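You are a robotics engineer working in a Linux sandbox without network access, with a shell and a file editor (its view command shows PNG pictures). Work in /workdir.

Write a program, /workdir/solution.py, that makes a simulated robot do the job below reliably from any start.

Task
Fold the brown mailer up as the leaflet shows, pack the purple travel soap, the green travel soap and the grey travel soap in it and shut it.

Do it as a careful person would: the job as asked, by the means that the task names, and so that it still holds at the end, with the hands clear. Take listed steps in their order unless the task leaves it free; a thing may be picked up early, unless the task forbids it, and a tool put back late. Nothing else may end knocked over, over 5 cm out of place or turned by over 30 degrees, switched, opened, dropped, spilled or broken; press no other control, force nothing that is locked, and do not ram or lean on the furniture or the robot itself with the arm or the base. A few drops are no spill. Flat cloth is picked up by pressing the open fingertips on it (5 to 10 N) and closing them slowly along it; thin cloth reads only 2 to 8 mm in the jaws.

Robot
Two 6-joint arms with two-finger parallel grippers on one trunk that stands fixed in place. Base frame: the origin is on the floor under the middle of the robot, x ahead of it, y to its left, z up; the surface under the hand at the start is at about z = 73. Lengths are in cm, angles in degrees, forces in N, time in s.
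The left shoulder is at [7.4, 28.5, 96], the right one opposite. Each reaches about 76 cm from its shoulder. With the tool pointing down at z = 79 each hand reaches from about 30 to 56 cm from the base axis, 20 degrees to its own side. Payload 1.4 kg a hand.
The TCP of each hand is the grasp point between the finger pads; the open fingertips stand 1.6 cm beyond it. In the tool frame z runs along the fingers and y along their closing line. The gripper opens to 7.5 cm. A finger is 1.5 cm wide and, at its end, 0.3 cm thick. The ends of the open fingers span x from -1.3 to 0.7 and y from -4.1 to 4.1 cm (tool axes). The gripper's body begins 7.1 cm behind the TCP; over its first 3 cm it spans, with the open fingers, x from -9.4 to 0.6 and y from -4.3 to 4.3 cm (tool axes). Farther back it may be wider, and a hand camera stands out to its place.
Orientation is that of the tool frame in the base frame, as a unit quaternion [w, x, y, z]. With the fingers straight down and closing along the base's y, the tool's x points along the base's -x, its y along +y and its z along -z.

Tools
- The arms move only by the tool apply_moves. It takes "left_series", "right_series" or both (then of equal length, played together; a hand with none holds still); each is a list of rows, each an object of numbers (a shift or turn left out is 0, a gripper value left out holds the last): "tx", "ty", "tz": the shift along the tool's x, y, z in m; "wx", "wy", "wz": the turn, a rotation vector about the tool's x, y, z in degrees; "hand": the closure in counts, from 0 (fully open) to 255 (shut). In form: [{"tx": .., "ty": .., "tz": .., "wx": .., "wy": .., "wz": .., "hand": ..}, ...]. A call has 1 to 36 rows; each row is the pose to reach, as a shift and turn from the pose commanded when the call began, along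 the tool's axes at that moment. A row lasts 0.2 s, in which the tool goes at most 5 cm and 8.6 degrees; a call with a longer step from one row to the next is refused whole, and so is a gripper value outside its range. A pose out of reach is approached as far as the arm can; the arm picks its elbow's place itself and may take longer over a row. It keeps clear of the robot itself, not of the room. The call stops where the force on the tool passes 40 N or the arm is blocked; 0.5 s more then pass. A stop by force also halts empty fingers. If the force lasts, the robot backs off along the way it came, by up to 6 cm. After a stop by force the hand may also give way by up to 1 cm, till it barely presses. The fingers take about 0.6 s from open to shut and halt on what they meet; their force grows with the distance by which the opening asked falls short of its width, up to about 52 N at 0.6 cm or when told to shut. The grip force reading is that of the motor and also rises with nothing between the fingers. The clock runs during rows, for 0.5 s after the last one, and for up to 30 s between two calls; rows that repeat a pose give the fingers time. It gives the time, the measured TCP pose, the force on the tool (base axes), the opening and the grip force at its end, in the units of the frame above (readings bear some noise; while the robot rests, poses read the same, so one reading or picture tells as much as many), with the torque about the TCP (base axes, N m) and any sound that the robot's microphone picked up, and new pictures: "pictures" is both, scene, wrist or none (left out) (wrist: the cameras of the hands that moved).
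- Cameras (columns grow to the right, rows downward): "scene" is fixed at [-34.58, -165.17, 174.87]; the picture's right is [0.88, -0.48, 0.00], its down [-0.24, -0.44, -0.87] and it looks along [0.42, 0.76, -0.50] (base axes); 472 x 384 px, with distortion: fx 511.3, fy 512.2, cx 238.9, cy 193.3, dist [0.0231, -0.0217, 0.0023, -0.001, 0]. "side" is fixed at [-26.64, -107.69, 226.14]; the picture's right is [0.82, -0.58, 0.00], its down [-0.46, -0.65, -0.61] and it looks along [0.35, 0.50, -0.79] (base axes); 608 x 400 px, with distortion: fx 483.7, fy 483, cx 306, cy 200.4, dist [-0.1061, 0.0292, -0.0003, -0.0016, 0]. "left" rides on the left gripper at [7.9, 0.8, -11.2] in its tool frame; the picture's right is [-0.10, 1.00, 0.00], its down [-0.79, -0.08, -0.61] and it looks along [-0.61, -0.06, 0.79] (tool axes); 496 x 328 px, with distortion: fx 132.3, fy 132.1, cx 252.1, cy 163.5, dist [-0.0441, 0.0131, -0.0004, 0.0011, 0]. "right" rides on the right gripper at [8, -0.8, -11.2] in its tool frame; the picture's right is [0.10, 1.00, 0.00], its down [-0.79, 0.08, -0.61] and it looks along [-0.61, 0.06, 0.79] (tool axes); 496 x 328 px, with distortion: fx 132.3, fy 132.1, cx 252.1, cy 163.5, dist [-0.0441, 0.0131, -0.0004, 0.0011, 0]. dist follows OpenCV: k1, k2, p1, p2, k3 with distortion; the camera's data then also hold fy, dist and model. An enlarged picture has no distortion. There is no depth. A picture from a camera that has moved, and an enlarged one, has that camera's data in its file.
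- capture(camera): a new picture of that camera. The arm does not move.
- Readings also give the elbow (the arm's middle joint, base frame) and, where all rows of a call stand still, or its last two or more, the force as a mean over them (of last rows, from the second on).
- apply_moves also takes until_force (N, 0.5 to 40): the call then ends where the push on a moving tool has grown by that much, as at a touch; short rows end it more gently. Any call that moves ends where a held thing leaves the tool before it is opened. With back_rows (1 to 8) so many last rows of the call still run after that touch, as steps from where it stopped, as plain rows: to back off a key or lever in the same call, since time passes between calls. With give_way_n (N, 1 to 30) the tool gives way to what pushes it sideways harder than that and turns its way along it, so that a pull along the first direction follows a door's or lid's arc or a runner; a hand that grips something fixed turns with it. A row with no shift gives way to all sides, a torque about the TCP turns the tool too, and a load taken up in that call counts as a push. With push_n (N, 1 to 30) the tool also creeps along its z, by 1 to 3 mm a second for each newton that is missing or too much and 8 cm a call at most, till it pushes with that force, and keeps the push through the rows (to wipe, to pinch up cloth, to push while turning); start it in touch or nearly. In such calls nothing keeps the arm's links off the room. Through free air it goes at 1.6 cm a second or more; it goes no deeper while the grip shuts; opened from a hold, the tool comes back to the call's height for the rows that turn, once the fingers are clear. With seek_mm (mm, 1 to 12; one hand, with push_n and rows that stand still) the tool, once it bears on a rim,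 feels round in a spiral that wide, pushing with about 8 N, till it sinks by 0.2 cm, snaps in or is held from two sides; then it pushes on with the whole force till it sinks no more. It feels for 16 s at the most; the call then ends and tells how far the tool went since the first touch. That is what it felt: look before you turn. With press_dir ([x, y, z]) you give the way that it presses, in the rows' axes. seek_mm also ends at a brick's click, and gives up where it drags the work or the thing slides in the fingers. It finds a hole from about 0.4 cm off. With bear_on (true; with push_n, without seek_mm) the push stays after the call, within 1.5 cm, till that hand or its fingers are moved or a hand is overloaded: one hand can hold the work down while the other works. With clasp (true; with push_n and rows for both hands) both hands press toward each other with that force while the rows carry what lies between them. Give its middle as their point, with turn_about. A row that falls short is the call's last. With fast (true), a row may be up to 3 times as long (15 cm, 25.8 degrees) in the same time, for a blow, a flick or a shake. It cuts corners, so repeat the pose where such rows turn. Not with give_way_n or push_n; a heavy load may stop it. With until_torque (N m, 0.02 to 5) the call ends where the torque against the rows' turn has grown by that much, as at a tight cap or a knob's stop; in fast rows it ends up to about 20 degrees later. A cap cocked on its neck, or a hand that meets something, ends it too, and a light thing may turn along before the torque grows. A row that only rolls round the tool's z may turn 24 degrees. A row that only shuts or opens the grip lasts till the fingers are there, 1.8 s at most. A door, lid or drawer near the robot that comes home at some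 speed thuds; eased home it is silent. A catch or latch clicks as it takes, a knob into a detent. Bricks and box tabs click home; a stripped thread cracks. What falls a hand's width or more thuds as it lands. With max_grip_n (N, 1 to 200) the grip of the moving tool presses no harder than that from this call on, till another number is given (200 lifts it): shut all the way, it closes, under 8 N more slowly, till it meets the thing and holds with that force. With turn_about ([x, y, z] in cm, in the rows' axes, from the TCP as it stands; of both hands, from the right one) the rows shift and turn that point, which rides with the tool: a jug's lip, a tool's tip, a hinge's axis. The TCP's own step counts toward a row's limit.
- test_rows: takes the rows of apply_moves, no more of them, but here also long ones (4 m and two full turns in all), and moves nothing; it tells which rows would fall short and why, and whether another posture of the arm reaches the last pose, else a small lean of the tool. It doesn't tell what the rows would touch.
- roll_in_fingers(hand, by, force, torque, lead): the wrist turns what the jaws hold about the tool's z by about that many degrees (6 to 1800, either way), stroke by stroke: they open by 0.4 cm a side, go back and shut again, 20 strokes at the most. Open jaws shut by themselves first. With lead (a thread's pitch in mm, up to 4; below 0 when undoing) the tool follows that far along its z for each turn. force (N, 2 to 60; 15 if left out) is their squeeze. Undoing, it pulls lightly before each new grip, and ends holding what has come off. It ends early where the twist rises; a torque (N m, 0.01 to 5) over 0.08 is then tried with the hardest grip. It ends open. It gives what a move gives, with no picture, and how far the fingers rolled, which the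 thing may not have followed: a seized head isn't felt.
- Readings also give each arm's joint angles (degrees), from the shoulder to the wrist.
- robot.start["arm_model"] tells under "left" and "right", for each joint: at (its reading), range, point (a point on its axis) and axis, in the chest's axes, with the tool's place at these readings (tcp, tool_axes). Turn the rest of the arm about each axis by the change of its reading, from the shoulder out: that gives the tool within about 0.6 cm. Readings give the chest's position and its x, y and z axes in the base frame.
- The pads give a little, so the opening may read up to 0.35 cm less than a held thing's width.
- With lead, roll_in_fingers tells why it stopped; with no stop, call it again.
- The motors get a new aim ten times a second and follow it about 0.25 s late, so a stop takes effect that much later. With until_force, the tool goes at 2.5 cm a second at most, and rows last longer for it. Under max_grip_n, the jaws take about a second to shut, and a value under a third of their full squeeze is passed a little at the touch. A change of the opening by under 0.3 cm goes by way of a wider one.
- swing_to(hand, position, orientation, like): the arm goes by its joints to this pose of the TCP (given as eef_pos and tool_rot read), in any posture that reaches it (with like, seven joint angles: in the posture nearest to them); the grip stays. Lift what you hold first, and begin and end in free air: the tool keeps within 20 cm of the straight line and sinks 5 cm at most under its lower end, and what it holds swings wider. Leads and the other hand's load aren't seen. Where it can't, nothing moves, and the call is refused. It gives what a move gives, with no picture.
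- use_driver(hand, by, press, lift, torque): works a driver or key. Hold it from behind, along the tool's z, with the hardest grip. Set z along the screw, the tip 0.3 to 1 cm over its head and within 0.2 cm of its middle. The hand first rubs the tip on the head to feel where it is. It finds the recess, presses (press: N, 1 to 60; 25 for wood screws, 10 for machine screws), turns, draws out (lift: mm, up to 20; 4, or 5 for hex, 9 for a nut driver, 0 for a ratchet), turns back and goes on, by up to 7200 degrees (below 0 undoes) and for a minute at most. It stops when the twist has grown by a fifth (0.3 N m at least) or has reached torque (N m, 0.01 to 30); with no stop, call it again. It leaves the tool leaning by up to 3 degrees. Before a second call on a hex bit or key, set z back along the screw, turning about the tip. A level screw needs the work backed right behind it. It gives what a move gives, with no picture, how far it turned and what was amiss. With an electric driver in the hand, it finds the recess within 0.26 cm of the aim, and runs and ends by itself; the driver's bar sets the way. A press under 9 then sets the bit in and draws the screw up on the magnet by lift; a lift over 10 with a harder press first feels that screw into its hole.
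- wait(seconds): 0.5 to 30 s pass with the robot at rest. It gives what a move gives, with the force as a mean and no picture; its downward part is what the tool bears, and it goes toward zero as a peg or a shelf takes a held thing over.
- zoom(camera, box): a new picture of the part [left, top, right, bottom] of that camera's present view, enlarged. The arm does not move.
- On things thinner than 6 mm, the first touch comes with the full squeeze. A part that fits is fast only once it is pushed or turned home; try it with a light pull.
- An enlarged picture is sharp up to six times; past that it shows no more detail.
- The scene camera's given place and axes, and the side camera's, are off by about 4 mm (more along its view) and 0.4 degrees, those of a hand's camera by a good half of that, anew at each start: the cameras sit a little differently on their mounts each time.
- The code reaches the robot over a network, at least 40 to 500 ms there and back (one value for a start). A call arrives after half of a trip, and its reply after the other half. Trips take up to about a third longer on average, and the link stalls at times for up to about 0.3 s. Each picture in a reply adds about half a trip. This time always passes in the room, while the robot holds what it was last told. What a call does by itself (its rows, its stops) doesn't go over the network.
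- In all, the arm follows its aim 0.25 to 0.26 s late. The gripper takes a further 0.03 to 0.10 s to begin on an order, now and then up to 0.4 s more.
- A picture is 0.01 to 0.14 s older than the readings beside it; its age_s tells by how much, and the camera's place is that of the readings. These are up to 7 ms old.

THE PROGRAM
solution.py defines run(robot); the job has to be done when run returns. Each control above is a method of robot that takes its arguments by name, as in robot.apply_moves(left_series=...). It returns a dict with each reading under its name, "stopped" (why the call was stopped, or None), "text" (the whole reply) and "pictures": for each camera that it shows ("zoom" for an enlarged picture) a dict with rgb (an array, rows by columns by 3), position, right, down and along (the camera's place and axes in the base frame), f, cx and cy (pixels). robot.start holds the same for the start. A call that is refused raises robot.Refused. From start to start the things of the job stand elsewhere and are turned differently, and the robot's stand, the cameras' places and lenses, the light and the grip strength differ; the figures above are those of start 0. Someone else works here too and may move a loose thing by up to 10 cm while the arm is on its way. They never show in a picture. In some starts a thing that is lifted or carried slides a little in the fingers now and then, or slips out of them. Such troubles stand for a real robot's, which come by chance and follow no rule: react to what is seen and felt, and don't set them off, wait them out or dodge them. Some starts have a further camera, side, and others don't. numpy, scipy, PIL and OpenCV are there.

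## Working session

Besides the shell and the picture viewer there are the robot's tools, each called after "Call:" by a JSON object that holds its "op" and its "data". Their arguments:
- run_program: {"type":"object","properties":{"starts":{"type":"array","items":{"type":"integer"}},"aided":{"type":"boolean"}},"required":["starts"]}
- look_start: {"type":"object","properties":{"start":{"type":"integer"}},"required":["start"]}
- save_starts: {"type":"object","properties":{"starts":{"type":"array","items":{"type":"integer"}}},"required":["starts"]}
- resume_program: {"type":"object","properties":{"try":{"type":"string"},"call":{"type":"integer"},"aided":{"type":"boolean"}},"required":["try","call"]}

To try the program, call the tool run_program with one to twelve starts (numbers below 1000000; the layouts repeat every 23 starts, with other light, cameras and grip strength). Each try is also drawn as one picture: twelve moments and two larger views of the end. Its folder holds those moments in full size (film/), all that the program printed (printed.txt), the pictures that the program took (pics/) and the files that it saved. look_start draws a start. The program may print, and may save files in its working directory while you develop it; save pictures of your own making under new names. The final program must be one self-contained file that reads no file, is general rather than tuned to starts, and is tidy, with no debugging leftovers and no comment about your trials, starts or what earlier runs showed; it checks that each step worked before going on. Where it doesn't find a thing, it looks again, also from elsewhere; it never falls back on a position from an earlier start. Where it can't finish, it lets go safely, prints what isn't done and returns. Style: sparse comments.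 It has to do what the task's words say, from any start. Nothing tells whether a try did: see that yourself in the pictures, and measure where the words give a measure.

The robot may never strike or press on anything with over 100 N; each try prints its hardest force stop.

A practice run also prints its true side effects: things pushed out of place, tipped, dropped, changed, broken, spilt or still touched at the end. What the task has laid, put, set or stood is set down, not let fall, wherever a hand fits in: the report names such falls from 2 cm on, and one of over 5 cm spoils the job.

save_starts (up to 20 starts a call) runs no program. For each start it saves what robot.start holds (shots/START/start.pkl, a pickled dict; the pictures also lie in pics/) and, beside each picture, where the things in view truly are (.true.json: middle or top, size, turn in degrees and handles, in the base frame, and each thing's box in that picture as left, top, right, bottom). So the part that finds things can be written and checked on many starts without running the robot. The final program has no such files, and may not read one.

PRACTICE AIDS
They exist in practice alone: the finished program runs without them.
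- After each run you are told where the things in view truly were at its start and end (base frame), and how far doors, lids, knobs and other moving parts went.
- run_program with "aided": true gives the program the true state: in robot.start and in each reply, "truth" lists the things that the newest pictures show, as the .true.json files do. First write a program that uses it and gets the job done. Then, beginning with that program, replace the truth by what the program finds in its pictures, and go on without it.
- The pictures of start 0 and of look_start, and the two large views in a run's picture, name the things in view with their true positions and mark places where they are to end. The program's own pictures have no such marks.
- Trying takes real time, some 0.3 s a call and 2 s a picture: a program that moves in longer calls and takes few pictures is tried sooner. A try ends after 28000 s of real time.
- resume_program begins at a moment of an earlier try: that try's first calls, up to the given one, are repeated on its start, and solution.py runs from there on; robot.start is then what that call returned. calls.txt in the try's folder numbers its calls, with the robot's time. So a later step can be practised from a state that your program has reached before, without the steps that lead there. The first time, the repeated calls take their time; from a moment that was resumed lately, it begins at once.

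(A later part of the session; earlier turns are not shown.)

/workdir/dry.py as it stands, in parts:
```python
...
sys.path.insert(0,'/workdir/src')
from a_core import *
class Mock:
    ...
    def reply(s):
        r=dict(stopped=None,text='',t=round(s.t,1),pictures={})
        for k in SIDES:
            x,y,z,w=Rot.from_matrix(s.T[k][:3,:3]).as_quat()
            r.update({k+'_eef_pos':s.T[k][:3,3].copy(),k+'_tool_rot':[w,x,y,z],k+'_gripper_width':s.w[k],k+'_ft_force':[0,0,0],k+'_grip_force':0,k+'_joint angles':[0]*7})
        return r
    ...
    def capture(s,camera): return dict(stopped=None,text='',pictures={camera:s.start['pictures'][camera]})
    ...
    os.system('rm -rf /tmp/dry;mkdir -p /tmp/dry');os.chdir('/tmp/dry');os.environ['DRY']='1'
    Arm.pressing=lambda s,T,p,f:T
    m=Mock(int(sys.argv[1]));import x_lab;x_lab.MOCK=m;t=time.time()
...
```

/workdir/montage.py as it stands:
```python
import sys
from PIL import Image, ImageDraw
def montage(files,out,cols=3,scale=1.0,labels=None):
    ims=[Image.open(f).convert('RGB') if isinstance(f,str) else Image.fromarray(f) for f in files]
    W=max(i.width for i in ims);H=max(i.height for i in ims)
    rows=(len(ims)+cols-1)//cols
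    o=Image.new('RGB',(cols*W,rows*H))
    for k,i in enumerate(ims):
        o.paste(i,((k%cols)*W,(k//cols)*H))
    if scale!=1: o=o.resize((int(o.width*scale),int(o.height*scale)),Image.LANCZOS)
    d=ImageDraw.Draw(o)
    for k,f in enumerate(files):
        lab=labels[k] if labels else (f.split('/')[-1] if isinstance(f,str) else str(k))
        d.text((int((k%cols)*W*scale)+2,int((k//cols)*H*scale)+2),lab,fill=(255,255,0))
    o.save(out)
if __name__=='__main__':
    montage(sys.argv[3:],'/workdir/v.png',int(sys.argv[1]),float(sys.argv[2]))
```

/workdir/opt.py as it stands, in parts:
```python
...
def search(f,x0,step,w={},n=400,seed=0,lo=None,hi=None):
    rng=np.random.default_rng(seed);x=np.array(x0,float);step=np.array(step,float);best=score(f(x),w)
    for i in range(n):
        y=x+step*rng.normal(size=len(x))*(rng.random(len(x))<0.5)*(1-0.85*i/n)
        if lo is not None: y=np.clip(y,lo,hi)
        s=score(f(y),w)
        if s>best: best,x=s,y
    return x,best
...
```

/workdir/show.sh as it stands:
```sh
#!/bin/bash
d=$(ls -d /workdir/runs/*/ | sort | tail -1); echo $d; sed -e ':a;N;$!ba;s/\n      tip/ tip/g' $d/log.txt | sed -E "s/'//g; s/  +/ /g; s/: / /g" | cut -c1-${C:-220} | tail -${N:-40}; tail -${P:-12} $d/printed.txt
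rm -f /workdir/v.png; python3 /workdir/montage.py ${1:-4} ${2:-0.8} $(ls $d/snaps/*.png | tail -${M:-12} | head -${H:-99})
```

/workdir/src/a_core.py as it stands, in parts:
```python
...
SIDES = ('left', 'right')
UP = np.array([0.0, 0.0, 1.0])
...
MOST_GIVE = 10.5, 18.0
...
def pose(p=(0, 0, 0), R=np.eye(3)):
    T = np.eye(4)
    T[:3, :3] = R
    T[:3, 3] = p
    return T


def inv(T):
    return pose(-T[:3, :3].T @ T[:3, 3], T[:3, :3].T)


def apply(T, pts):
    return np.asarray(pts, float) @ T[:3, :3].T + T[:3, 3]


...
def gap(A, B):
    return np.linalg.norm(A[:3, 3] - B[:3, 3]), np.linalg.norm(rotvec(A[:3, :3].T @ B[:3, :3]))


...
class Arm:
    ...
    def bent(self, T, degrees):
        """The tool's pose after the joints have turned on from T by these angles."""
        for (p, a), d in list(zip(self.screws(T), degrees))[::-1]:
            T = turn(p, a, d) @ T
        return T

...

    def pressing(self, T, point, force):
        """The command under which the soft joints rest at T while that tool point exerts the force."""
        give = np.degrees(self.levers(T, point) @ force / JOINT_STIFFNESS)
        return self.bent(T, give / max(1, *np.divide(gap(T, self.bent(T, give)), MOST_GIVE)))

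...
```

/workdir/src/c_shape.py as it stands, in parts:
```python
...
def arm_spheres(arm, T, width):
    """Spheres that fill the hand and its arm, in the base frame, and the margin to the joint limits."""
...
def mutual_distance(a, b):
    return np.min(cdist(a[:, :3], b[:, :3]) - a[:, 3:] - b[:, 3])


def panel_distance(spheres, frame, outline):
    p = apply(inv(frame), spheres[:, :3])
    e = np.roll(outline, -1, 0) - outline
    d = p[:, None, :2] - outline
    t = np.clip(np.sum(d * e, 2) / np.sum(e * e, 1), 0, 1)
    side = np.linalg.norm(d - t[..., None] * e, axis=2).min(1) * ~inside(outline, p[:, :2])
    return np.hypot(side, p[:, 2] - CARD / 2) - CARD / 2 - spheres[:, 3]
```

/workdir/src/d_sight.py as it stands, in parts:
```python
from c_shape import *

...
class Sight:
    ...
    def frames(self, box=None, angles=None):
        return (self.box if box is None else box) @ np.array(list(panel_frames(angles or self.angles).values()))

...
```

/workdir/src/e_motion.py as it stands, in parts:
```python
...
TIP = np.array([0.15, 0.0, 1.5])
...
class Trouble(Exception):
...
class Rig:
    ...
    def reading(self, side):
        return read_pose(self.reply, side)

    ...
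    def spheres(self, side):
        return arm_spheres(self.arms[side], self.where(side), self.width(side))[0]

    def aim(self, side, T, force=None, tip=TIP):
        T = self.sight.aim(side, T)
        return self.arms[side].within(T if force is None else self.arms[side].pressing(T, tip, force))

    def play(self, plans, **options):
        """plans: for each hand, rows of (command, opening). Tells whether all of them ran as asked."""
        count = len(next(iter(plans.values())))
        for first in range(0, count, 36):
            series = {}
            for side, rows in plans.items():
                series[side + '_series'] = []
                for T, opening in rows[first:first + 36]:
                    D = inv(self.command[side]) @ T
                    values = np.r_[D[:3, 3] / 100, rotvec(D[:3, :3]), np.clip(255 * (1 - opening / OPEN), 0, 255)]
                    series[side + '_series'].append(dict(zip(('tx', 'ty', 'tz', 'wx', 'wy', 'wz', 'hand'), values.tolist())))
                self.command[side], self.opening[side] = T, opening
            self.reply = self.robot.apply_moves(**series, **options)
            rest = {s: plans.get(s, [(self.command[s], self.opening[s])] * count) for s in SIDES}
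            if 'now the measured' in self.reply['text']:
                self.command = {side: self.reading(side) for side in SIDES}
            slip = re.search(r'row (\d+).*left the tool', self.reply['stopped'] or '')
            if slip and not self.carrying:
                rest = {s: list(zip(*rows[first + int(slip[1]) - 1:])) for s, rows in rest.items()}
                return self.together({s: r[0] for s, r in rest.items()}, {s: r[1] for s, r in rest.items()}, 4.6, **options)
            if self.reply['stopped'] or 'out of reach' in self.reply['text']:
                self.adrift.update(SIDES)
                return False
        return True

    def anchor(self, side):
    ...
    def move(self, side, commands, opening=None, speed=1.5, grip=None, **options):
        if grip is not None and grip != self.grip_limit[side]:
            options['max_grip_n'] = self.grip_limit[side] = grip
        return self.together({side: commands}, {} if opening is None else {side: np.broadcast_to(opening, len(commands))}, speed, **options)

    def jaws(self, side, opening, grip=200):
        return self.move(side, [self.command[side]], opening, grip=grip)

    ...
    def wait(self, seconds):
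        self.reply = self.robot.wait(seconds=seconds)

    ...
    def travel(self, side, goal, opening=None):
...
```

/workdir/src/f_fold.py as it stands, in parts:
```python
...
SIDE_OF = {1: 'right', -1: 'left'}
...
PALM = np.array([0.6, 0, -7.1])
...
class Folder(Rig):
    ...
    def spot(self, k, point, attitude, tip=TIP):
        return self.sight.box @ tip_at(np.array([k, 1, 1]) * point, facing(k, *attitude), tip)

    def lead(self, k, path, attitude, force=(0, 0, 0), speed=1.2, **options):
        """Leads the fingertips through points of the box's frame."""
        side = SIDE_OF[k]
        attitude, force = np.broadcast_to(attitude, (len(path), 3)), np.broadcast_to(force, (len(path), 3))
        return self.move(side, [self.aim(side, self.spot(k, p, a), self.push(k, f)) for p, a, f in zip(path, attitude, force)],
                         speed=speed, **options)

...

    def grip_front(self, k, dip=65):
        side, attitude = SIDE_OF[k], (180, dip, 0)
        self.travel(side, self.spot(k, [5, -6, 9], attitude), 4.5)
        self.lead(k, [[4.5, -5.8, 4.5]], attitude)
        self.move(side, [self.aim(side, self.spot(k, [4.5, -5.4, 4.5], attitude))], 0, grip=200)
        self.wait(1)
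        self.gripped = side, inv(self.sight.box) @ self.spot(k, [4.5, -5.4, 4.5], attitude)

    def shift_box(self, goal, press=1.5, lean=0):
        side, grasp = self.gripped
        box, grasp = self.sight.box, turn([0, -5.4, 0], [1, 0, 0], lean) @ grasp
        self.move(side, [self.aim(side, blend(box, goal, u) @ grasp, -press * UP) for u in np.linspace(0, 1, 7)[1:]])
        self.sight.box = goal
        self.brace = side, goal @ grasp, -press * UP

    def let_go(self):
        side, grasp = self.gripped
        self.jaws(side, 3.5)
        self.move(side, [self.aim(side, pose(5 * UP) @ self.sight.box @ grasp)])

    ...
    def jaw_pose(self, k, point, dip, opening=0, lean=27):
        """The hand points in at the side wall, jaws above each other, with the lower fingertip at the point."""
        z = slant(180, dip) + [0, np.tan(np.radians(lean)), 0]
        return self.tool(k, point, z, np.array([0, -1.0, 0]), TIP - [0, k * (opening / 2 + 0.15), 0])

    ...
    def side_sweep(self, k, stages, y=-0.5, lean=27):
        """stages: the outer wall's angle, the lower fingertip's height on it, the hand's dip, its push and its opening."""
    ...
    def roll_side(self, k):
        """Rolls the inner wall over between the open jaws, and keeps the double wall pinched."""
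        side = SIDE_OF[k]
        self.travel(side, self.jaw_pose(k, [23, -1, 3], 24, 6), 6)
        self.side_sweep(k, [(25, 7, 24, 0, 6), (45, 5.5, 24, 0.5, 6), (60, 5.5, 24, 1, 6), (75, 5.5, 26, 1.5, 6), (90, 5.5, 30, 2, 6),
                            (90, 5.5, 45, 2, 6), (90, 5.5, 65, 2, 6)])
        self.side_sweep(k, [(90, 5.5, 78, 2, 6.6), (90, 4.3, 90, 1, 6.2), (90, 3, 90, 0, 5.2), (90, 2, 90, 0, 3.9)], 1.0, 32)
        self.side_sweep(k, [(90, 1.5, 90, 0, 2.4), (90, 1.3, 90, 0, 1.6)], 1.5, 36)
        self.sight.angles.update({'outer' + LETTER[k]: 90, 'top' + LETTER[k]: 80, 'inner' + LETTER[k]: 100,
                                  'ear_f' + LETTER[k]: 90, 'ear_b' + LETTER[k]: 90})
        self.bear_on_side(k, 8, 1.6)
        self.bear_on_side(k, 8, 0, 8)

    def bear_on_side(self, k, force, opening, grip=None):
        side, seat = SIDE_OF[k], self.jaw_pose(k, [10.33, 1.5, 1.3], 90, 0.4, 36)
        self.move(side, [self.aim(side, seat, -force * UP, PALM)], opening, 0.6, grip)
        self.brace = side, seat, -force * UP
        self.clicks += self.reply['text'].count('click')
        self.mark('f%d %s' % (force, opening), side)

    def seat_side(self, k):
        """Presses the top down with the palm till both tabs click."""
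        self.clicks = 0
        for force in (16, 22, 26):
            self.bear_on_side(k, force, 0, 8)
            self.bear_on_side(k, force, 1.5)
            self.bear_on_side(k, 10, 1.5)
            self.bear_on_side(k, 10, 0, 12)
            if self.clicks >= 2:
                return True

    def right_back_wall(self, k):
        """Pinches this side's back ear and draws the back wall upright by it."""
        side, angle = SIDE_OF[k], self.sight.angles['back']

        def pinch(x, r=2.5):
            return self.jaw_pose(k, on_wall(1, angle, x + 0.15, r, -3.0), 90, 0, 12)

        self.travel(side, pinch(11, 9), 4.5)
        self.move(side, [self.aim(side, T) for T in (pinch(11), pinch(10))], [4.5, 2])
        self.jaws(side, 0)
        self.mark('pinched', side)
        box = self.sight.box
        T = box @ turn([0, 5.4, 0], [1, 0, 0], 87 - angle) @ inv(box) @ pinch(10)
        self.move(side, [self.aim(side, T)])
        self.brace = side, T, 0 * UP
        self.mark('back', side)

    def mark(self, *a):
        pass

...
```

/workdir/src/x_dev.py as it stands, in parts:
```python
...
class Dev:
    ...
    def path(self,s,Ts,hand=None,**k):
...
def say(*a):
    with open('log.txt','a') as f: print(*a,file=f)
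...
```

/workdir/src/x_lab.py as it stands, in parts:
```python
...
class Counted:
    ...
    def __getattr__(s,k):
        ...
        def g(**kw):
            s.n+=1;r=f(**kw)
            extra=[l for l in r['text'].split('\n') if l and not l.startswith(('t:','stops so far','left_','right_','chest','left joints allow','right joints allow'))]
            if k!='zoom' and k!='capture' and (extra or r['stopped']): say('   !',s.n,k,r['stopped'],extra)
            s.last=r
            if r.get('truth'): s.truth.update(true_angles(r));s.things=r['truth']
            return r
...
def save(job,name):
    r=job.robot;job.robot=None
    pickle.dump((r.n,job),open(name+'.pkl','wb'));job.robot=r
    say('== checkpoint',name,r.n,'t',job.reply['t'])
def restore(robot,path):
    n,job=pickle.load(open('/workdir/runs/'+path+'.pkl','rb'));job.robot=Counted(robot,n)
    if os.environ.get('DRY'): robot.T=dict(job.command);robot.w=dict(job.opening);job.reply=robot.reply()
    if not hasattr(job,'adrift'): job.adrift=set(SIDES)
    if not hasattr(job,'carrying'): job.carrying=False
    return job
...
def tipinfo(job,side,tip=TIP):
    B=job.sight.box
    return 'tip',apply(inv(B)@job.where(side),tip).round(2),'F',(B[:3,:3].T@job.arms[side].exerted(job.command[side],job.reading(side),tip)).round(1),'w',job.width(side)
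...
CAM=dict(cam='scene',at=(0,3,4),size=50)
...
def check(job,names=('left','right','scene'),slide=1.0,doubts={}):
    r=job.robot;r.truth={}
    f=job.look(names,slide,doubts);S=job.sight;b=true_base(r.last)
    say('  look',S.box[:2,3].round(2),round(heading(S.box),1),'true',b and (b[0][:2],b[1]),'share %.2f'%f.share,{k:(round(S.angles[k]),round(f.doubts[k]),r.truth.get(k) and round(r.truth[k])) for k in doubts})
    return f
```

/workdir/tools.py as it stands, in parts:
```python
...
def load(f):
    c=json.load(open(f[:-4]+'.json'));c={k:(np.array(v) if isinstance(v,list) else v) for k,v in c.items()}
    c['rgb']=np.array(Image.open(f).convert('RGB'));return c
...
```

```bash
cd /workdir; N=70 M=8 C=190 ./show.sh 4 0.6
```

```text
/workdir/runs/072_start14/
# 351 (90, 5.5, 65, 2, 6) ([41.7, -1.6], 73.2, -87.0, 0) {topL 69, innerL 11} tip [-7.13 -0.38 7.43] F [ 0.9 0.3 -2. ] w 6.02
# 353 (90, 2, 90, 0, 3.9) ([42.0, -1.2], 73.1, -90.0, 0) {innerL 74, topL 72, back 87} tip [-7.95 1.97 3.52] F [ 0.6 1.5 -5.5] w 3.86
# 355 (90, 1.3, 90, 0, 1.6) ([42.1, -1.1], 73.1, -91.0, 0) {innerL 103, topL 70} tip [-9.16 2.33 2.68] F [ 0.7 2.2 -5.7] w 1.61
 ! 356 apply_moves stopped in row 1 (left hand) the held thing left the tool; the commanded pose is now the measured one [stopped in row 1 (left hand) the held thing left the tool; the comma
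# 358 f8 1.6 ([42.1, -1.1], 73.1, -91.0, 0) {innerL 107, topL 67} tip [-9.3 1.91 1.7 ] F [-0.5 1.7 -8.2] w 1.56
# 360 f8 0 ([42.1, -1.1], 73.1, -91.0, 0) {innerL 111, topL 68} tip [-9.55 1.93 1.65] F [-0.3 1.5 -7.9] w 0.98
 look [42.27 -1.14] -91.0 true ([42.1, -1.1], -91.0) share 0.92 {back (86, 1, 85), lid (-13, 1, None), front (81, 1, None), outerR (37, 1, 36)}
# 371 front ([42.2, -0.9], 73.2, -91.0, 0) {innerL 108, topL 72, front 88, back 85}
== checkpoint rolledL 371 t 614.7
 ! 372 apply_moves None [the left forearm leant on something, up to 7 N]
# 373 f16 0 ([42.2, -0.9], 73.2, -91.0, 0) {innerL 108, topL 72, front 88, back 85} tip [-10.03 1.97 1.7 ] F [ -0.5 2.1 -14.1] w 0.89
 ! 374 apply_moves None [the left forearm leant on something, up to 8 N]
# 375 f16 1.5 ([42.2, -0.9], 73.1, -91.0, 0) {innerL 109, topL 70, front 89, back 85} tip [-9.83 1.89 1.66] F [ -0.5 3. -14.4] w 1.46
 ! 376 apply_moves None [the left forearm leant on something, up to 5 N]
# 377 f10 1.5 ([42.2, -0.9], 73.1, -91.0, 0) {innerL 109, topL 70, front 89, back 83} tip [-9.82 1.98 1.72] F [-0.5 1.7 -8.8] w 1.46
 ! 378 apply_moves None [the left forearm leant on something, up to 5 N]
# 379 f10 0 ([42.3, -0.9], 73.1, -91.0, 0) {innerL 110, topL 69, front 89, back 83} tip [-9.95 1.98 1.7 ] F [-0.3 1.7 -8.9] w 1.01
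 ! 380 apply_moves None [the left forearm leant on something, up to 7 N]
# 381 f22 0 ([42.3, -0.9], 73.1, -90.0, 0) {innerL 102, topL 78, front 88, back 83} tip [-10.13 1.77 1.44] F [ -0.3 3.6 -19.2] w 0.94
 ! 382 apply_moves None [the left forearm leant on something, up to 10 N, heard click, click]
# 383 f22 1.5 ([42.3, -0.9], 73.1, -90.0, 0) {innerL 96, topL 83, front 88, back 83} tip [-9.97 1.75 1.37] F [ -0.7 3.1 -18.3] w 1.54
 ! 384 apply_moves None [the left forearm leant on something, up to 4 N]
# 385 f10 1.5 ([42.3, -0.9], 73.1, -90.0, 0) {innerL 96, topL 83, front 89, back 83} tip [-9.93 1.99 1.58] F [-0.6 1. -7.7] w 1.54
 ! 386 apply_moves None [the left forearm leant on something, up to 5 N]
# 387 f10 0 ([42.3, -0.9], 73.1, -90.0, 0) {innerL 96, topL 84, front 89, back 83} tip [-10.04 2.02 1.6 ] F [-0.3 1.1 -8.1] w 0.91
True
 look [42.37 -1.06] -90.4 true ([42.3, -0.9], -90.0) share 0.95 {back (84, 1, 83), lid (-13, 1, None), front (89, 0, 89), outerR (36, 1, 35)}
== checkpoint lockedL 392 t 631.3
# 396 (90, 5.5, 65, 2, 6) ([42.5, -0.5], 73.1, -89.0, 0) {innerL 96, innerR -12, topR 3, topL 85} tip [ 7.13 -0.03 9.15] F [ -6.8 5. -11.8] w 6.05
# 398 (90, 2, 90, 0, 3.9) ([43.0, -0.3], 73.1, -86.0, 0) {innerL 95, innerR 16, topR 14, topL 85} tip [7.61 2.45 7.82] F [ -5.2 15.6 -30.2] w 3.91
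 ! 399 apply_moves stopped in row 2 (right hand) the force on the tool passed its limit at 41 N (the readings are from after the stop); the commanded pose is now the measured one [stopped in
# 400 (90, 1.3, 90, 0, 1.6) ([43.2, -0.2], 73.2, -86.0, 0) {innerR -15, innerL 95, topR 30, topL 85} tip [8.02 3.17 9.06] F [0. 0. 0.] w 1.7
 ! 401 apply_moves stopped in row 15 (right hand) the force on the tool passed its limit at 42 N (the readings are from after the stop); the commanded pose is now the measured one [stopped i
# 402 f8 1.6 ([43.2, -0.1], 73.2, -86.0, 0) {innerR -52, innerL 95, topR 67, topL 85} tip [7.71 3.51 8.94] F [0. 0. 0.] w 1.68
 ! 403 apply_moves stopped in row 17 (right hand) the force on the tool passed its limit at 42 N (the readings are from after the stop); the commanded pose is now the measured one [stopped i
# 404 f8 0 ([43.2, -0.1], 73.2, -86.0, 0) {innerR -56, innerL 95, topR 71, topL 85} tip [7.66 3.63 8.99] F [0. 0. 0.] w 1.68
 ! 405 apply_moves stopped in row 19 (right hand) the force on the tool passed its limit at 42 N (the readings are from after the stop); the commanded pose is now the measured one [stopped i
# 406 f16 0 ([43.3, -0.1], 73.2, -85.0, 0) {innerR -60, innerL 95, topR 75, topL 85} tip [7.6 3.79 9.05] F [0. 0. 0.] w 1.68
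 ! 407 apply_moves stopped in row 19 (right hand) the force on the tool passed its limit at 42 N (the readings are from after the stop); the commanded pose is now the measured one [stopped i
# 408 f16 1.5 ([43.3, 0.0], 73.2, -85.0, 0) {innerR -63, innerL 95, topR 78, topL 85} tip [7.53 3.93 9.1 ] F [0. 0. 0.] w 1.68
 ! 409 apply_moves stopped in row 19 (right hand) the force on the tool passed its limit at 41 N (the readings are from after the stop); the commanded pose is now the measured one [stopped i
# 410 f10 1.5 ([43.5, 0.1], 73.2, -85.0, 0) {innerR -61, innerL 95, topR 76, topL 85} tip [7.35 4.31 9.16] F [0. 0. 0.] w 1.7
 ! 411 apply_moves stopped in row 19 (right hand) the force on the tool passed its limit at 43 N (the readings are from after the stop); the commanded pose is now the measured one [stopped i
# 412 f10 0 ([43.7, 0.2], 73.2, -85.0, 0) {innerR -62, innerL 95, topR 77, topL 85} tip [7.28 4.52 9.23] F [0. 0. 0.] w 1.61
 ! 413 apply_moves stopped in row 24 (right hand) the force on the tool passed its limit at 42 N (the readings are from after the stop); the commanded pose is now the measured one [stopped i
# 414 f22 0 ([43.7, 0.2], 73.2, -84.0, 0) {innerR -69, innerL 95, topR 83, topL 85} tip [7.17 4.59 9.27] F [0. 0. 0.] w 1.68
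 ! 415 apply_moves stopped in row 24 (right hand) the force on the tool passed its limit at 41 N (the readings are from after the stop); the commanded pose is now the measured one [stopped i
# 416 f22 1.5 ([43.7, 0.2], 73.2, -84.0, 0) {innerR -69, innerL 95, topR 84, topL 85} tip [7.11 4.72 9.33] F [0. 0. 0.] w 1.68
 ! 417 apply_moves stopped in row 22 (right hand) the force on the tool passed its limit at 42 N (the readings are from after the stop); the commanded pose is now the measured one [stopped i
# 418 f10 1.5 ([44.1, 0.5], 73.2, -83.0, 0) {innerR -68, innerL 95, topR 82, topL 85} tip [6.71 5.32 9.39] F [0. 0. 0.] w 1.75
 ! 419 apply_moves stopped in row 22 (right hand) the force on the tool passed its limit at 42 N (the readings are from after the stop); the commanded pose is now the measured one [stopped i
# 420 f10 0 ([44.2, 0.6], 73.2, -83.0, 0) {innerR -68, innerL 95, topR 83, topL 85} tip [6.66 5.44 9.41] F [0. 0. 0.] w 1.68
 ! 421 apply_moves stopped in row 28 (right hand) the force on the tool passed its limit at 41 N (the readings are from after the stop); the commanded pose is now the measured one [stopped i
# 422 f26 0 ([44.2, 0.6], 73.2, -83.0, 0) {innerR -74, innerL 95, topR 88, topL 85} tip [6.6 5.5 9.43] F [0. 0. 0.] w 1.73
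 ! 423 apply_moves stopped in row 28 (right hand) the force on the tool passed its limit at 43 N (the readings are from after the stop); the commanded pose is now the measured one [stopped i
# 424 f26 1.5 ([44.2, 0.6], 73.2, -83.0, 0) {innerR -76, innerL 95, topR 89, topL 85} tip [6.59 5.6 9.5 ] F [0. 0. 0.] w 1.73
 ! 425 apply_moves stopped in row 23 (right hand) the force on the tool passed its limit at 41 N (the readings are from after the stop); the commanded pose is now the measured one [stopped i
# 426 f10 1.5 ([44.6, 0.9], 73.2, -82.0, 0) {innerR -73, innerL 95, topR 87, topL 85} tip [6.25 6.12 9.58] F [0. 0. 0.] w 1.8
# 428 f10 0 ([44.7, 1.0], 73.2, -82.0, 0) {innerR -86, innerL 95, topR 99, topL 85} tip [6.27 5.8 8.34] F [ -4.4 17.1 -33.7] w 1.87
None
 look [44.71 0.85] -81.9 true ([44.7, 1.0], -82.0) share 0.89 {back (86, 1, None), lid (-11, 1, None), front (89, 1, None)}
== checkpoint locked 431 t 720.5
```

```bash
cd /workdir; d=runs/072_start14; python3 montage.py 3 0.9 $d/snaps/0371.png $d/snaps/0383.png $d/snaps/0396.png $d/snaps/0398.png $d/snaps/0400.png $d/snaps/0428.png; sed -n '392,396p' $d/calls.txt | cut -c1-200
```

```text
392 631.8 s zoom
393 639.3 s apply_moves
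394 640.3 s apply_moves
395 645.4 s apply_moves
396 645.5 s zoom
```

View /workdir/v.png

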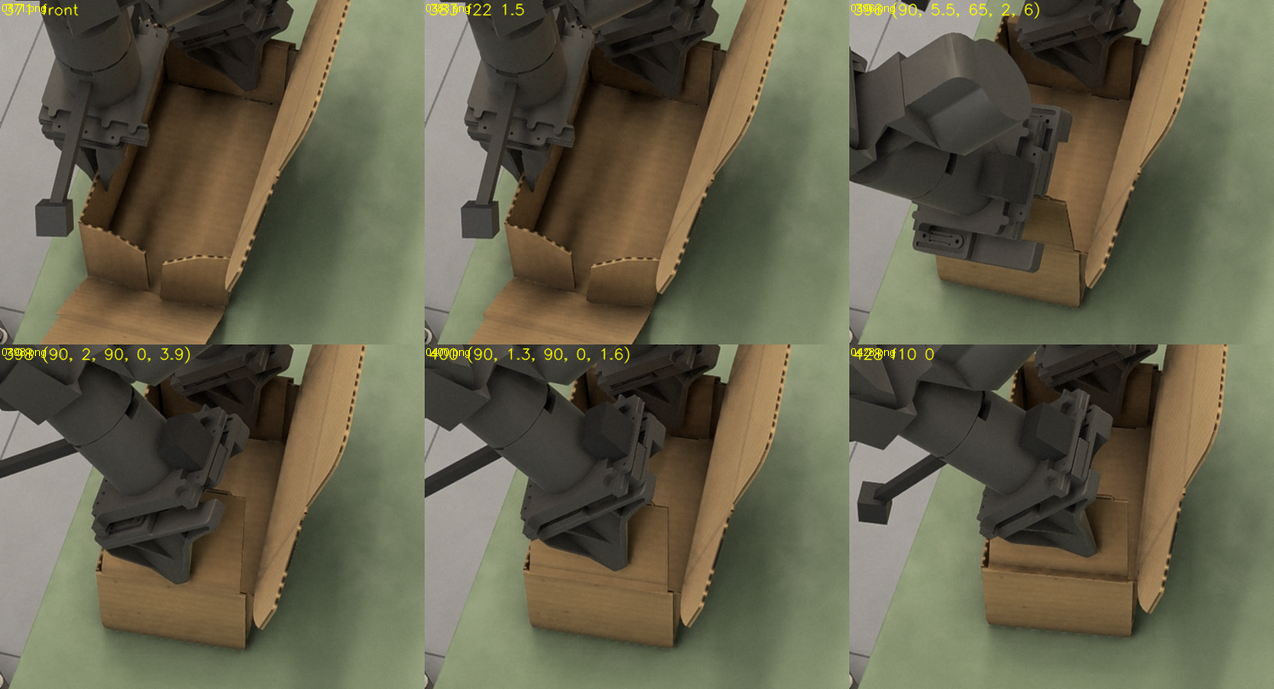

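```bash
cd /workdir; cat > t_near.py <<'E'
import sys,pickle
sys.path.insert(0,'src')
from x_lab import *
n,j=pickle.load(open('runs/072_start14/rolledL.pkl','rb'))
B=inv(j.sight.box)
def rep(a,b):
    D=cdist(a[:,:3],b[:,:3])-a[:,3:]-b[:,3]
    i,k=np.unravel_index(D.argmin(),D.shape);print(round(D.min(),2),i-len(a),k-len(b),apply(B,a[i,:3]).round(1),apply(B,b[k,:3]).round(1))
L=j.spheres('left');rep(L,j.spheres('right'));print(apply(B,L[-13:,:3]).round(1));print(apply(B,j.spheres('right')[-13:,:3]).round(1))
for x,dip,az in ((4.5,78,180),(7,78,180),(7,70,180),(7.5,65,180),(7,78,160)):
    T=j.spot(1,[x,-5.4,4.5],(az,dip,0));S,m=arm_spheres(j.arms['right'],T,0);print(x,dip,m);rep(L,S)
    print({n:round(panel_distance(S,F,p[3]).min(),1) for (n,p),F in zip(PANELS.items(),j.sight.frames()) if n[-1]=='R'})
E
python3 t_near.py
```

```text
0.51 -12 -12 [-7.5 -0.2 22.9] [-0.7 -0.4 24.3]
[[ -8.8  -2.4  21.2]
 [ -7.5  -0.2  22.9]
 [-12.8  -8.6  25.2]
 [-11.7  -6.9  22.1]
 [-14.1 -10.7  28.1]
 [-15.5 -13.   31.4]
 [-17.  -15.3  34.7]
 [-18.5 -17.6  38. ]
 [-19.9 -19.9  41.3]
 [-21.4 -22.3  44.6]
 [-23.  -24.8  40.3]
 [-24.6 -27.4  36. ]
 [-26.2 -30.   31.6]]
[[  1.2  -2.6  23.9]
 [ -0.7  -0.4  24.3]
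 [  4.4  -6.4  30.7]
 [  4.1  -6.   27. ]
 [  6.5  -8.8  32.7]
 [  8.8 -11.6  35.1]
 [ 11.2 -14.3  37.4]
 [ 13.5 -17.   39.8]
 [ 15.8 -19.8  42.1]
 [ 18.1 -22.5  44.4]
 [ 20.1 -24.9  40.1]
 [ 22.2 -27.2  35.9]
 [ 24.2 -29.6  31.6]]
4.5 78 52.65264077053699
0.55 -12 -12 [-7.5 -0.2 22.9] [-0.7 -0.1 24.1]
{'outerR': np.float64(6.6), 'topR': np.float64(8.5), 'innerR': np.float64(7.2), 'ear_fR': np.float64(4.1), 'ear_bR': np.float64(8.6), 'wingR': np.float64(9.1)}
7 78 54.126627077881636
3.28 -12 -12 [-7.5 -0.2 22.9] [ 2.1  0.1 24.1]
{'outerR': np.float64(4.9), 'topR': np.float64(8.2), 'innerR': np.float64(5.7), 'ear_fR': np.float64(1.7), 'ear_bR': np.float64(7.0), 'wingR': np.float64(8.6)}
7 70 61.11739560644335
6.29 -12 -12 [-7.5 -0.2 22.9] [ 5.1  0.3 24.5]
{'outerR': np.float64(4.9), 'topR': np.float64(7.1), 'innerR': np.float64(3.5), 'ear_fR': np.float64(1.2), 'ear_bR': np.float64(6.7), 'wingR': np.float64(8.5)}
7.5 65 59.406365556007756
8.46 -32 -57 [-7.5 -2.  11.5] [ 2.9 -4.3 14. ]
{'outerR': np.float64(4.5), 'topR': np.float64(6.5), 'innerR': np.float64(1.9), 'ear_fR': np.float64(0.5), 'ear_bR': np.float64(6.2), 'wingR': np.float64(8.1)}
7 78 57.24390021360908
3.43 -12 -12 [-7.5 -0.2 22.9] [ 2.2  0.3 24.4]
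{'outerR': np.float64(4.9), 'topR': np.float64(8.1), 'innerR': np.float64(7.0), 'ear_fR': np.float64(1.6), 'ear_bR': np.float64(7.2), 'wingR': np.float64(8.8)}
```

```bash
cd /workdir; python3 - <<'E'
p='src/f_fold.py';s=open(p).read()
s=s.replace("""        self.travel(side, self.jaw_pose(k, [23, -1, 3], 24, 6), 6)
        self.side_sweep(k, [(25, 7, 24, 0, 6), (45, 5.5, 24, 0.5, 6), (60, 5.5, 24, 1, 6), (75, 5.5, 26, 1.5, 6), (90, 5.5, 30, 2, 6),
                            (90, 5.5, 45, 2, 6), (90, 5.5, 65, 2, 6)])""","""        self.travel(side, self.jaw_pose(k, [23, -1, 2], 24), 0)
        self.side_sweep(k, [(15, 8.5, 24, 0, 0), (25, 6.5, 24, 0, 2), (45, 5.5, 24, 0.5, 6), (60, 5.5, 24, 1, 6), (75, 5.5, 26, 1.5, 6),
                            (90, 5.5, 30, 2, 6), (90, 5.5, 45, 2, 6), (90, 5.5, 65, 2, 6)])""")
s=s.replace("""        for force in (16, 22, 26):""","""        for force in (23, 26, 28):""")
s=s.replace("self.bear_on_side(k, 8, 0, 8)","self.bear_on_side(k, 8, 0, 12)")
s=s.replace("87 - angle","88.5 - angle")
a=s.index("    def grip_front");b=s.index("    def shift_box")
s=s[:a]+'''    def grip_front(self, k, dip=65, x=4.5):
        side, attitude = SIDE_OF[k], (180, dip, 0)
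        grasp = self.spot(k, [x, -5.4, 4.5], attitude)
        self.travel(side, self.spot(k, [x, -6, 9], attitude), 4.5)
        self.lead(k, [[x, -5.8, 4.5]], attitude)
        self.move(side, [self.aim(side, grasp)], 0, grip=200)
        self.wait(1)
        self.gripped = side, inv(self.sight.box) @ grasp

'''+s[b:]
open(p,'w').write(s)
p='src/e_motion.py';s=open(p).read()
s=s.replace("""            if self.reply['stopped'] or 'out of reach' in self.reply['text']:
                self.adrift.update(SIDES)
                return False""","""            if self.reply['stopped'] or 'out of reach' in self.reply['text']:
                self.adrift.update(SIDES)
                if re.search('force|blocked', self.reply['stopped'] or ''):
                    raise Trouble(self.reply['stopped'])
                return False""")
open(p,'w').write(s)
p='dry.py';s=open(p).read()
s=s.replace("from a_core import *","from c_shape import *")
s=s.replace("        txt=''\n","""        txt='';n=max(len(kw.get(k+'_series') or []) for k in SIDES);near=99
        for i in range(n-1,-1,-2):
            S=[]
            for k in SIDES:
                r=(kw.get(k+'_series') or [None]*n)[i]
                T=s.T[k] if r is None else s.T[k]@pose(100*np.array([r['tx'],r['ty'],r['tz']]),Rot.from_rotvec([r['wx'],r['wy'],r['wz']],degrees=True).as_matrix())
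                S.append(arm_spheres(s.A[k],T,s.w[k])[0])
            near=min(near,mutual_distance(*S))
        if near<2.5: txt+='NEAR %.1f '%near
""")
open(p,'w').write(s)
p='src/x_lab.py';s=open(p).read()
s=s.replace("say('   !',s.n,k,r['stopped'],extra)","say('   !',s.n,k,' | '.join(extra) or r['stopped'])")
open(p,'w').write(s)
E
cat > solution.py <<'E'
import sys
sys.path.insert(0,'/workdir/src')
from x_lab import *
DRY=os.environ.get('DRY')
CAM.update(cam='scene',at=(0,2,5),size=34,keys=['front','back','topL','innerL','topR','innerR'])
W={'back':5,'lid':5,'front':8}
def run(robot):
    j=restore(robot,'071_start14/outerL');S=j.sight;j.clicks=0
    j.right_back_wall(1);S.angles['back']=87;check(j,doubts={**W,'outerR':10,'outerL':10})
    j.roll_side(-1)
    j.jaws('right',3);j.move('right',[pose(8*UP)@j.command['right']]);check(j,doubts={**W,'outerR':10})
    j.grip_front(1,72,6);j.mark('front')
    save(j,'rolledL')
    say(j.seat_side(-1))
    j.let_go();check(j,doubts={**W,'outerR':10})
    save(j,'lockedL')
    j.roll_side(1)
    say(j.seat_side(1));check(j,doubts=W)
    save(j,'locked')
E
python3 dry.py 14
```

```text
== checkpoint rolledL 369 t 27.3
== checkpoint lockedL 398 t 37.7
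== checkpoint locked 437 t 63.4
robot time 63 cpu 3
```

Call:
{"op": "resume_program", "data": {"try": "071_start14", "call": 337, "aided": true}}

```text
start 14: the program ran to its end; ended at 690 s after 101 calls; force stops 0; side effects: parcel right side is still touched; parcel right inner is still touched; parcel left side is still touched; parcel left inner is still touched; parcel right roll is still touched; picture: runs/073_start14/film.png
truly, at the start (base frame, cm): brown mailer middle [46.9, -2.9, 73.1], turned -85.0 degrees; travel soap middle [42.4, 25.9, 73.9], turned 11.0 degrees; brown mailer inside top [47.3, -2.8, 73.3], turned -85.0 degrees; travel soap middle [54.5, 37.3, 73.9], turned 102.0 degrees; travel soap middle [49.8, -45.8, 73.9], turned -98.0 degrees; brown mailer left front ear middle [36.9, 8.7, 73.1], turned to -0.0 degrees (shut 90.0, open 0.0); brown mailer left wall top middle [45.2, 15.0, 73.1], turned to 0.0 degrees (shut 90.0, open 0.0); brown mailer left inner wall middle [44.9, 19.0, 73.1], turned to 0.0 degrees (shut 90.0, open 0.0); brown mailer left outer wall middle [45.6, 11.1, 73.1], turned to -0.0 degrees (shut 90.0, open 0.0); brown mailer front wall middle [37.9, -3.7, 73.1], turned to -0.0 degrees (shut 90.0, open 0.0); brown mailer right front ear middle [39.1, -16.0, 73.1], turned to -0.0 degrees (shut 90.0, open 0.0); brown mailer left back ear middle [54.6, 10.3, 73.1], turned to 0.0 degrees (shut 90.0, open 0.0); brown mailer right outer wall middle [48.1, -16.8, 73.1], turned to -0.0 degrees (shut 90.0, open 0.0); brown mailer right wall top middle [48.5, -20.8, 73.1], turned to 0.0 degrees (shut 90.0, open 0.0); brown mailer right inner wall middle [48.8, -24.7, 73.1], turned to 0.0 degrees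 (shut 90.0, open 0.0); brown mailer back wall middle [55.9, -2.0, 73.1], turned to -0.0 degrees (shut 90.0, open 0.0)
truly, at the end (base frame, cm): brown mailer middle [42.0, -0.9, 73.1], turned -88.0 degrees; travel soap middle [42.0, 46.9, 73.9], turned 11.0 degrees; brown mailer inside top [42.4, -0.9, 73.3], turned -88.0 degrees; travel soap middle [54.5, 37.3, 73.9], turned 102.0 degrees; travel soap middle [49.8, -45.8, 73.9], turned -98.0 degrees; brown mailer right outer wall middle [42.4, -11.2, 76.8], turned to 89.8 degrees (shut 90.0, open 0.0); brown mailer right inner wall middle [42.4, -10.6, 76.9], turned to 92.4 degrees (shut 90.0, open 0.0); brown mailer left back ear middle [45.0, 9.2, 76.9], turned to 89.5 degrees (shut 90.0, open 0.0); brown mailer left outer wall middle [41.5, 9.4, 76.8], turned to 90.0 degrees (shut 90.0, open 0.0); brown mailer left inner wall middle [41.6, 8.8, 77.0], turned to 99.8 degrees (shut 90.0, open 0.0); brown mailer right back ear middle [45.8, -10.8, 76.9], turned to 89.5 degrees (shut 90.0, open 0.0); brown mailer right front ear middle [39.2, -11.0, 76.8], turned to 89.5 degrees (shut 90.0, open 0.0); brown mailer right wall top middle [42.4, -10.9, 80.5], turned to 88.0 degrees (shut 90.0, open 0.0); brown mailer left wall top middle [41.6, 9.1, 80.5], turned to 80.6 degrees (shut 90.0, open 0.0); brown mailer left front ear middle [38.3, 9.0, 76.8], turned to 89.5 degrees (shut 90.0, open 0.0); brown mailer back wall middle [47.8, -0.7, 76.8], turned to 83.3 degrees (shut 90.0, open 0.0)
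truly, parts that move: brown mailer left front ear turns from 90 (shut) to 0 (open) degrees: -0 at the start, -1.1 to 164.3 on the way, 89.5 at the end; brown mailer left wall top turns from 90 (shut) to 0 (open) degrees: 0 at the start, 0 to 81.1 on the way, 80.6 at the end; brown mailer left inner wall turns from 90 (shut) to 0 (open) degrees: 0 at the start, -0.1 to 113.4 on the way, 99.8 at the end; brown mailer left outer wall turns from 90 (shut) to 0 (open) degrees: -0 at the start, -0 to 90.4 on the way, 90 at the end; brown mailer front wall turns from 90 (shut) to 0 (open) degrees: -0 at the start, -0 to 89.9 on the way, 89 at the end; brown mailer right front ear turns from 90 (shut) to 0 (open) degrees: -0 at the start, -1.1 to 151.3 on the way, 89.5 at the end; brown mailer left back ear turns from 90 (shut) to 0 (open) degrees: 0 at the start, -1.2 to 132.8 on the way, 89.5 at the end; brown mailer right outer wall turns from 90 (shut) to 0 (open) degrees: -0 at the start, -0 to 90.4 on the way, 89.8 at the end
```

```bash
cd /workdir; N=70 M=8 C=170 ./show.sh 4 0.6
```

```text
/workdir/runs/073_start14/
# 342 pinched ([41.5, -0.8], 73.2, -92.0, 0) {topL 1, back 67, front 79} tip [10.14 3.43 3.92] F [-0.2 0.2 -1.4] w 0.22
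# 344 back ([42.1, -0.6], 73.2, -92.0, 0) {topL 1, back 87, front 79} tip [9.87 2.79 3.2 ] F [-0.5 1.5 -2.7] w 0.22
 look [42.23 -0.62] -92.3 true ([42.1, -0.6], -92.0) share 0.74 {back (80, 1, 87), lid (-1, 1, None), front (80, 1, 79), outerR (38, 1, 37), outerL (34, 1, 32)}
# 350 (90, 5.5, 65, 2, 6) ([41.5, -1.8], 73.1, -86.0, 0) {topL 70, innerL 11} tip [-7.17 -0.38 7.44] F [ 1.3 0.7 -2.2] w 6.0
# 352 (90, 2, 90, 0, 3.9) ([41.7, -1.5], 73.1, -88.0, 0) {innerL 74, topL 72, back 89} tip [-7.83 1.86 3.5 ] F [ 0.5 1.9 -5.7] w 3.94
# 354 (90, 1.3, 90, 0, 1.6) ([41.9, -1.3], 73.1, -89.0, 0) {innerL 103, topL 70} tip [-9.08 2.4 2.69] F [ 0.8 2.4 -6. ] w 1.61
 ! 355 apply_moves stopped in row 1 (left hand) the held thing left the tool; the commanded pose is now the measured one
# 357 f8 1.6 ([41.9, -1.2], 73.1, -89.0, 0) {innerL 108, topL 66} tip [-9.35 1.95 1.76] F [-0.2 2.1 -8.9] w 1.58
# 359 f8 0 ([41.9, -1.2], 73.1, -89.0, 0) {innerL 112, topL 68} tip [-9.61 1.94 1.72] F [-0. 1.9 -8.7] w 0.96
 look [41.97 -1.2 ] -89.2 true ([41.9, -1.2], -89.0) share 0.83 {back (86, 1, 88), lid (-9, 1, None), front (81, 1, None), outerR (37, 1, 36)}
# 370 front ([41.8, -1.1], 73.1, -90.0, 0) {innerL 112, topL 68, front 89, back 88}
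== checkpoint rolledL 370 t 614.0
# 372 f23 0 ([41.9, -1.0], 73.2, -89.0, 0) {innerL 111, topL 69, front 89, back 88} tip [-10.09 2.19 1.49] F [ -0.5 2.6 -18.2] w 0.89
# 374 f23 1.5 ([41.9, -1.0], 73.2, -89.0, 0) {innerL 109, topL 70, front 89, back 88} tip [-10.03 2.13 1.44] F [ -0.6 2.5 -18.1] w 1.49
# 376 f10 1.5 ([41.9, -1.0], 73.2, -89.0, 0) {innerL 109, topL 70, front 89, back 88} tip [-9.91 2.56 1.85] F [ 0.1 0.3 -8.3] w 1.49
# 378 f10 0 ([41.9, -1.0], 73.1, -89.0, 0) {innerL 111, topL 69, front 89, back 88} tip [-9.94 2.55 1.86] F [ 0.2 0.5 -8.6] w 0.89
# 380 f26 0 ([41.9, -1.0], 73.2, -89.0, 0) {innerL 110, topL 70, front 89, back 88} tip [-10.24 2.17 1.46] F [ -0.1 3. -20.9] w 0.89
# 382 f26 1.5 ([41.9, -1.0], 73.2, -89.0, 0) {innerL 109, topL 70, front 89, back 82} tip [-10.03 2.08 1.42] F [ -0.2 3.2 -21.3] w 1.49
# 384 f10 1.5 ([41.9, -1.0], 73.2, -89.0, 0) {innerL 109, topL 69, front 89, back 82} tip [-9.71 2.58 1.88] F [ 0. 0.3 -8.7] w 1.46
# 386 f10 0 ([41.9, -1.0], 73.1, -89.0, 0) {innerL 110, topL 69, front 89, back 82} tip [-9.87 2.56 1.89] F [ 0.2 0.4 -9.1] w 1.01
# 388 f28 0 ([41.9, -1.0], 73.2, -89.0, 0) {innerL 108, topL 73, front 89, back 82} tip [-10.19 2.09 1.42] F [ -0.1 3. -21.3] w 0.91
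# 390 f28 1.5 ([41.9, -1.0], 73.2, -89.0, 0) {innerL 102, topL 77, front 89, back 82} tip [-10. 2.09 1.4 ] F [ -0.3 3.1 -21.3] w 1.51
 ! 391 apply_moves heard click, click
# 392 f10 1.5 ([41.9, -1.0], 73.1, -89.0, 0) {innerL 99, topL 80, front 89, back 82} tip [-9.69 2.57 1.8 ] F [-0. 0.1 -8.5] w 1.51
# 394 f10 0 ([41.9, -1.0], 73.1, -89.0, 0) {innerL 99, topL 81, front 89, back 82} tip [-9.96 2.53 1.77] F [ 0.2 -0. -8.4] w 0.89
True
 look [42. -1.18] -88.8 true ([41.9, -1.0], -89.0) share 0.93 {back (83, 1, 83), lid (-12, 1, None), front (89, 0, 89), outerR (34, 1, 34)}
== checkpoint lockedL 399 t 642.0
# 403 (90, 5.5, 65, 2, 6) ([41.9, -1.1], 73.2, -88.0, 0) {topR 74, innerL 100, innerR 10, topL 81} tip [ 7.55 -0.44 7.09] F [-1.2 -0.3 -0.5] w 6.02
# 405 (90, 2, 90, 0, 3.9) ([42.0, -1.0], 73.1, -88.0, 0) {innerR 63, innerL 100, topR 87, topL 80, back 83} tip [8.45 1.55 3.07] F [-0.8 1.2 -4.5] w 3.7
# 407 (90, 1.3, 90, 0, 1.6) ([42.0, -1.0], 73.1, -88.0, 0) {innerR 93, innerL 100, topR 76, topL 80, back 83} tip [9.38 1.72 2.67] F [-1.3 5. -9.3] w 1.85
# 409 f8 1.6 ([42.0, -1.0], 73.1, -88.0, 0) {innerR 95, innerL 100, topR 76, topL 80, back 83} tip [9.45 1.68 2.53] F [ -0.8 6.1 -16.6] w 1.78
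# 411 f8 0 ([42.0, -1.0], 73.1, -88.0, 0) {innerR 95, innerL 100, topR 75, topL 80, back 83} tip [9.45 1.68 2.52] F [ -0.8 6.1 -16.5] w 1.78
# 413 f23 0 ([42.0, -1.0], 73.1, -88.0, 0) {innerR 101, innerL 100, topR 72, topL 80, back 83} tip [9.7 1.52 1.4 ] F [ 0.5 4.4 -22.1] w 1.58
# 415 f23 1.5 ([42.0, -1.0], 73.1, -88.0, 0) {innerR 101, innerL 100, topR 72, topL 80, back 83} tip [9.71 1.52 1.38] F [ 0.4 4.4 -22. ] w 1.58
# 417 f10 1.5 ([42.0, -1.0], 73.1, -88.0, 0) {innerR 101, innerL 100, topR 72, topL 80, back 83} tip [9.59 1.75 1.57] F [ 0.4 1.8 -10. ] w 1.56
# 419 f10 0 ([42.0, -1.0], 73.1, -88.0, 0) {innerR 102, innerL 100, topR 72, topL 80, back 83} tip [9.59 1.75 1.57] F [ 0.4 1.8 -10. ] w 1.54
# 421 f26 0 ([42.0, -1.0], 73.1, -88.0, 0) {innerR 102, innerL 100, topR 72, topL 80, back 83} tip [9.82 1.3 1.24] F [ 0.6 4.7 -24.3] w 1.51
# 423 f26 1.5 ([42.0, -0.9], 73.1, -88.0, 0) {innerR 109, innerL 100, topR 70, topL 81, back 83} tip [9.82 1.32 1.21] F [ 0.6 4.6 -24. ] w 1.44
# 425 f10 1.5 ([42.0, -0.9], 73.1, -88.0, 0) {innerR 109, innerL 100, topR 70, topL 81, back 83} tip [9.61 1.71 1.56] F [ 0.4 1.9 -10. ] w 1.44
# 427 f10 0 ([42.0, -0.9], 73.1, -88.0, 0) {innerR 110, innerL 100, topR 69, topL 81, back 83} tip [9.76 1.72 1.59] F [ 0.2 2.1 -10.5] w 1.03
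 ! 428 apply_moves heard click, click
# 429 f28 0 ([42.0, -0.9], 73.1, -88.0, 0) {innerR 95, innerL 100, topR 86, topL 81, back 83} tip [10.01 1.33 1.11] F [ 0.4 4.3 -23.7] w 0.94
# 431 f28 1.5 ([42.0, -0.9], 73.1, -88.0, 0) {innerR 93, innerL 100, topR 87, topL 81, back 83} tip [9.78 1.29 1.05] F [ 0.7 4.3 -23.4] w 1.51
# 433 f10 1.5 ([42.0, -0.9], 73.1, -88.0, 0) {innerR 92, innerL 100, topR 87, topL 81, back 83} tip [9.59 1.77 1.42] F [ 0.5 1.3 -9. ] w 1.51
# 435 f10 0 ([42.0, -0.9], 73.1, -88.0, 0) {innerR 92, innerL 100, topR 88, topL 81, back 83} tip [9.83 1.73 1.39] F [ 0.3 1.3 -9. ] w 0.89
True
 look [42. -1.01] -87.7 true ([42.0, -0.9], -88.0) share 0.93 {back (83, 1, 83), lid (-11, 1, None), front (95, 2, None)}
== checkpoint locked 438 t 689.6
```

```bash
cd /workdir; python3 - <<'E'
p='src/a_core.py';s=open(p).read()
s=s.replace("def pressing(self, T, point, force):","def pressing(self, T, point, force, most=MOST_GIVE):").replace("self.bent(T, give)), MOST_GIVE)","self.bent(T, give)), most)")
open(p,'w').write(s)
p='src/e_motion.py';s=open(p).read()
s=s.replace("def aim(self, side, T, force=None, tip=TIP):","def aim(self, side, T, force=None, tip=TIP, most=MOST_GIVE):").replace("pressing(T, tip, force))","pressing(T, tip, force, most))")
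open(p,'w').write(s)
p='dry.py';s=open(p).read()
s=s.replace("lambda s,T,p,f:T","lambda s,T,p,f,m=0:T")
open(p,'w').write(s)
E
cat > solution.py <<'E'
import sys
sys.path.insert(0,'/workdir/src')
from x_lab import *
def run(robot):
    j=restore(robot,'073_start14/rolledL');S=j.sight;j.clicks=0
    def bear(f,w,grip=None,dx=0):
        seat=j.jaw_pose(-1,[10.33+dx,1.5,1.3],90,0.4,36)
        T=j.aim('left',seat,-f*UP,PALM,(20,35))
        j.move('left',[T],w,0.8,grip)
        j.robot.capture(camera='scene');j.robot.capture(camera='side');t=j.robot.truth
        say(f,w,grip,[t.get(k) for k in('topL','innerL','back','front')],j.reply['left_ft_force'],j.reply['left_grip_force'],np.round(gap(T,j.reading('left')),1),*tipinfo(j,'left',PALM));t.clear()
    bear(8,1.4);bear(8,0,3)
    for f in (12,16,20,24,28): bear(f,0)
    bear(28,1.4);bear(8,1.4)
E
python3 dry.py 14
```

```text
robot time 7 cpu 0
```

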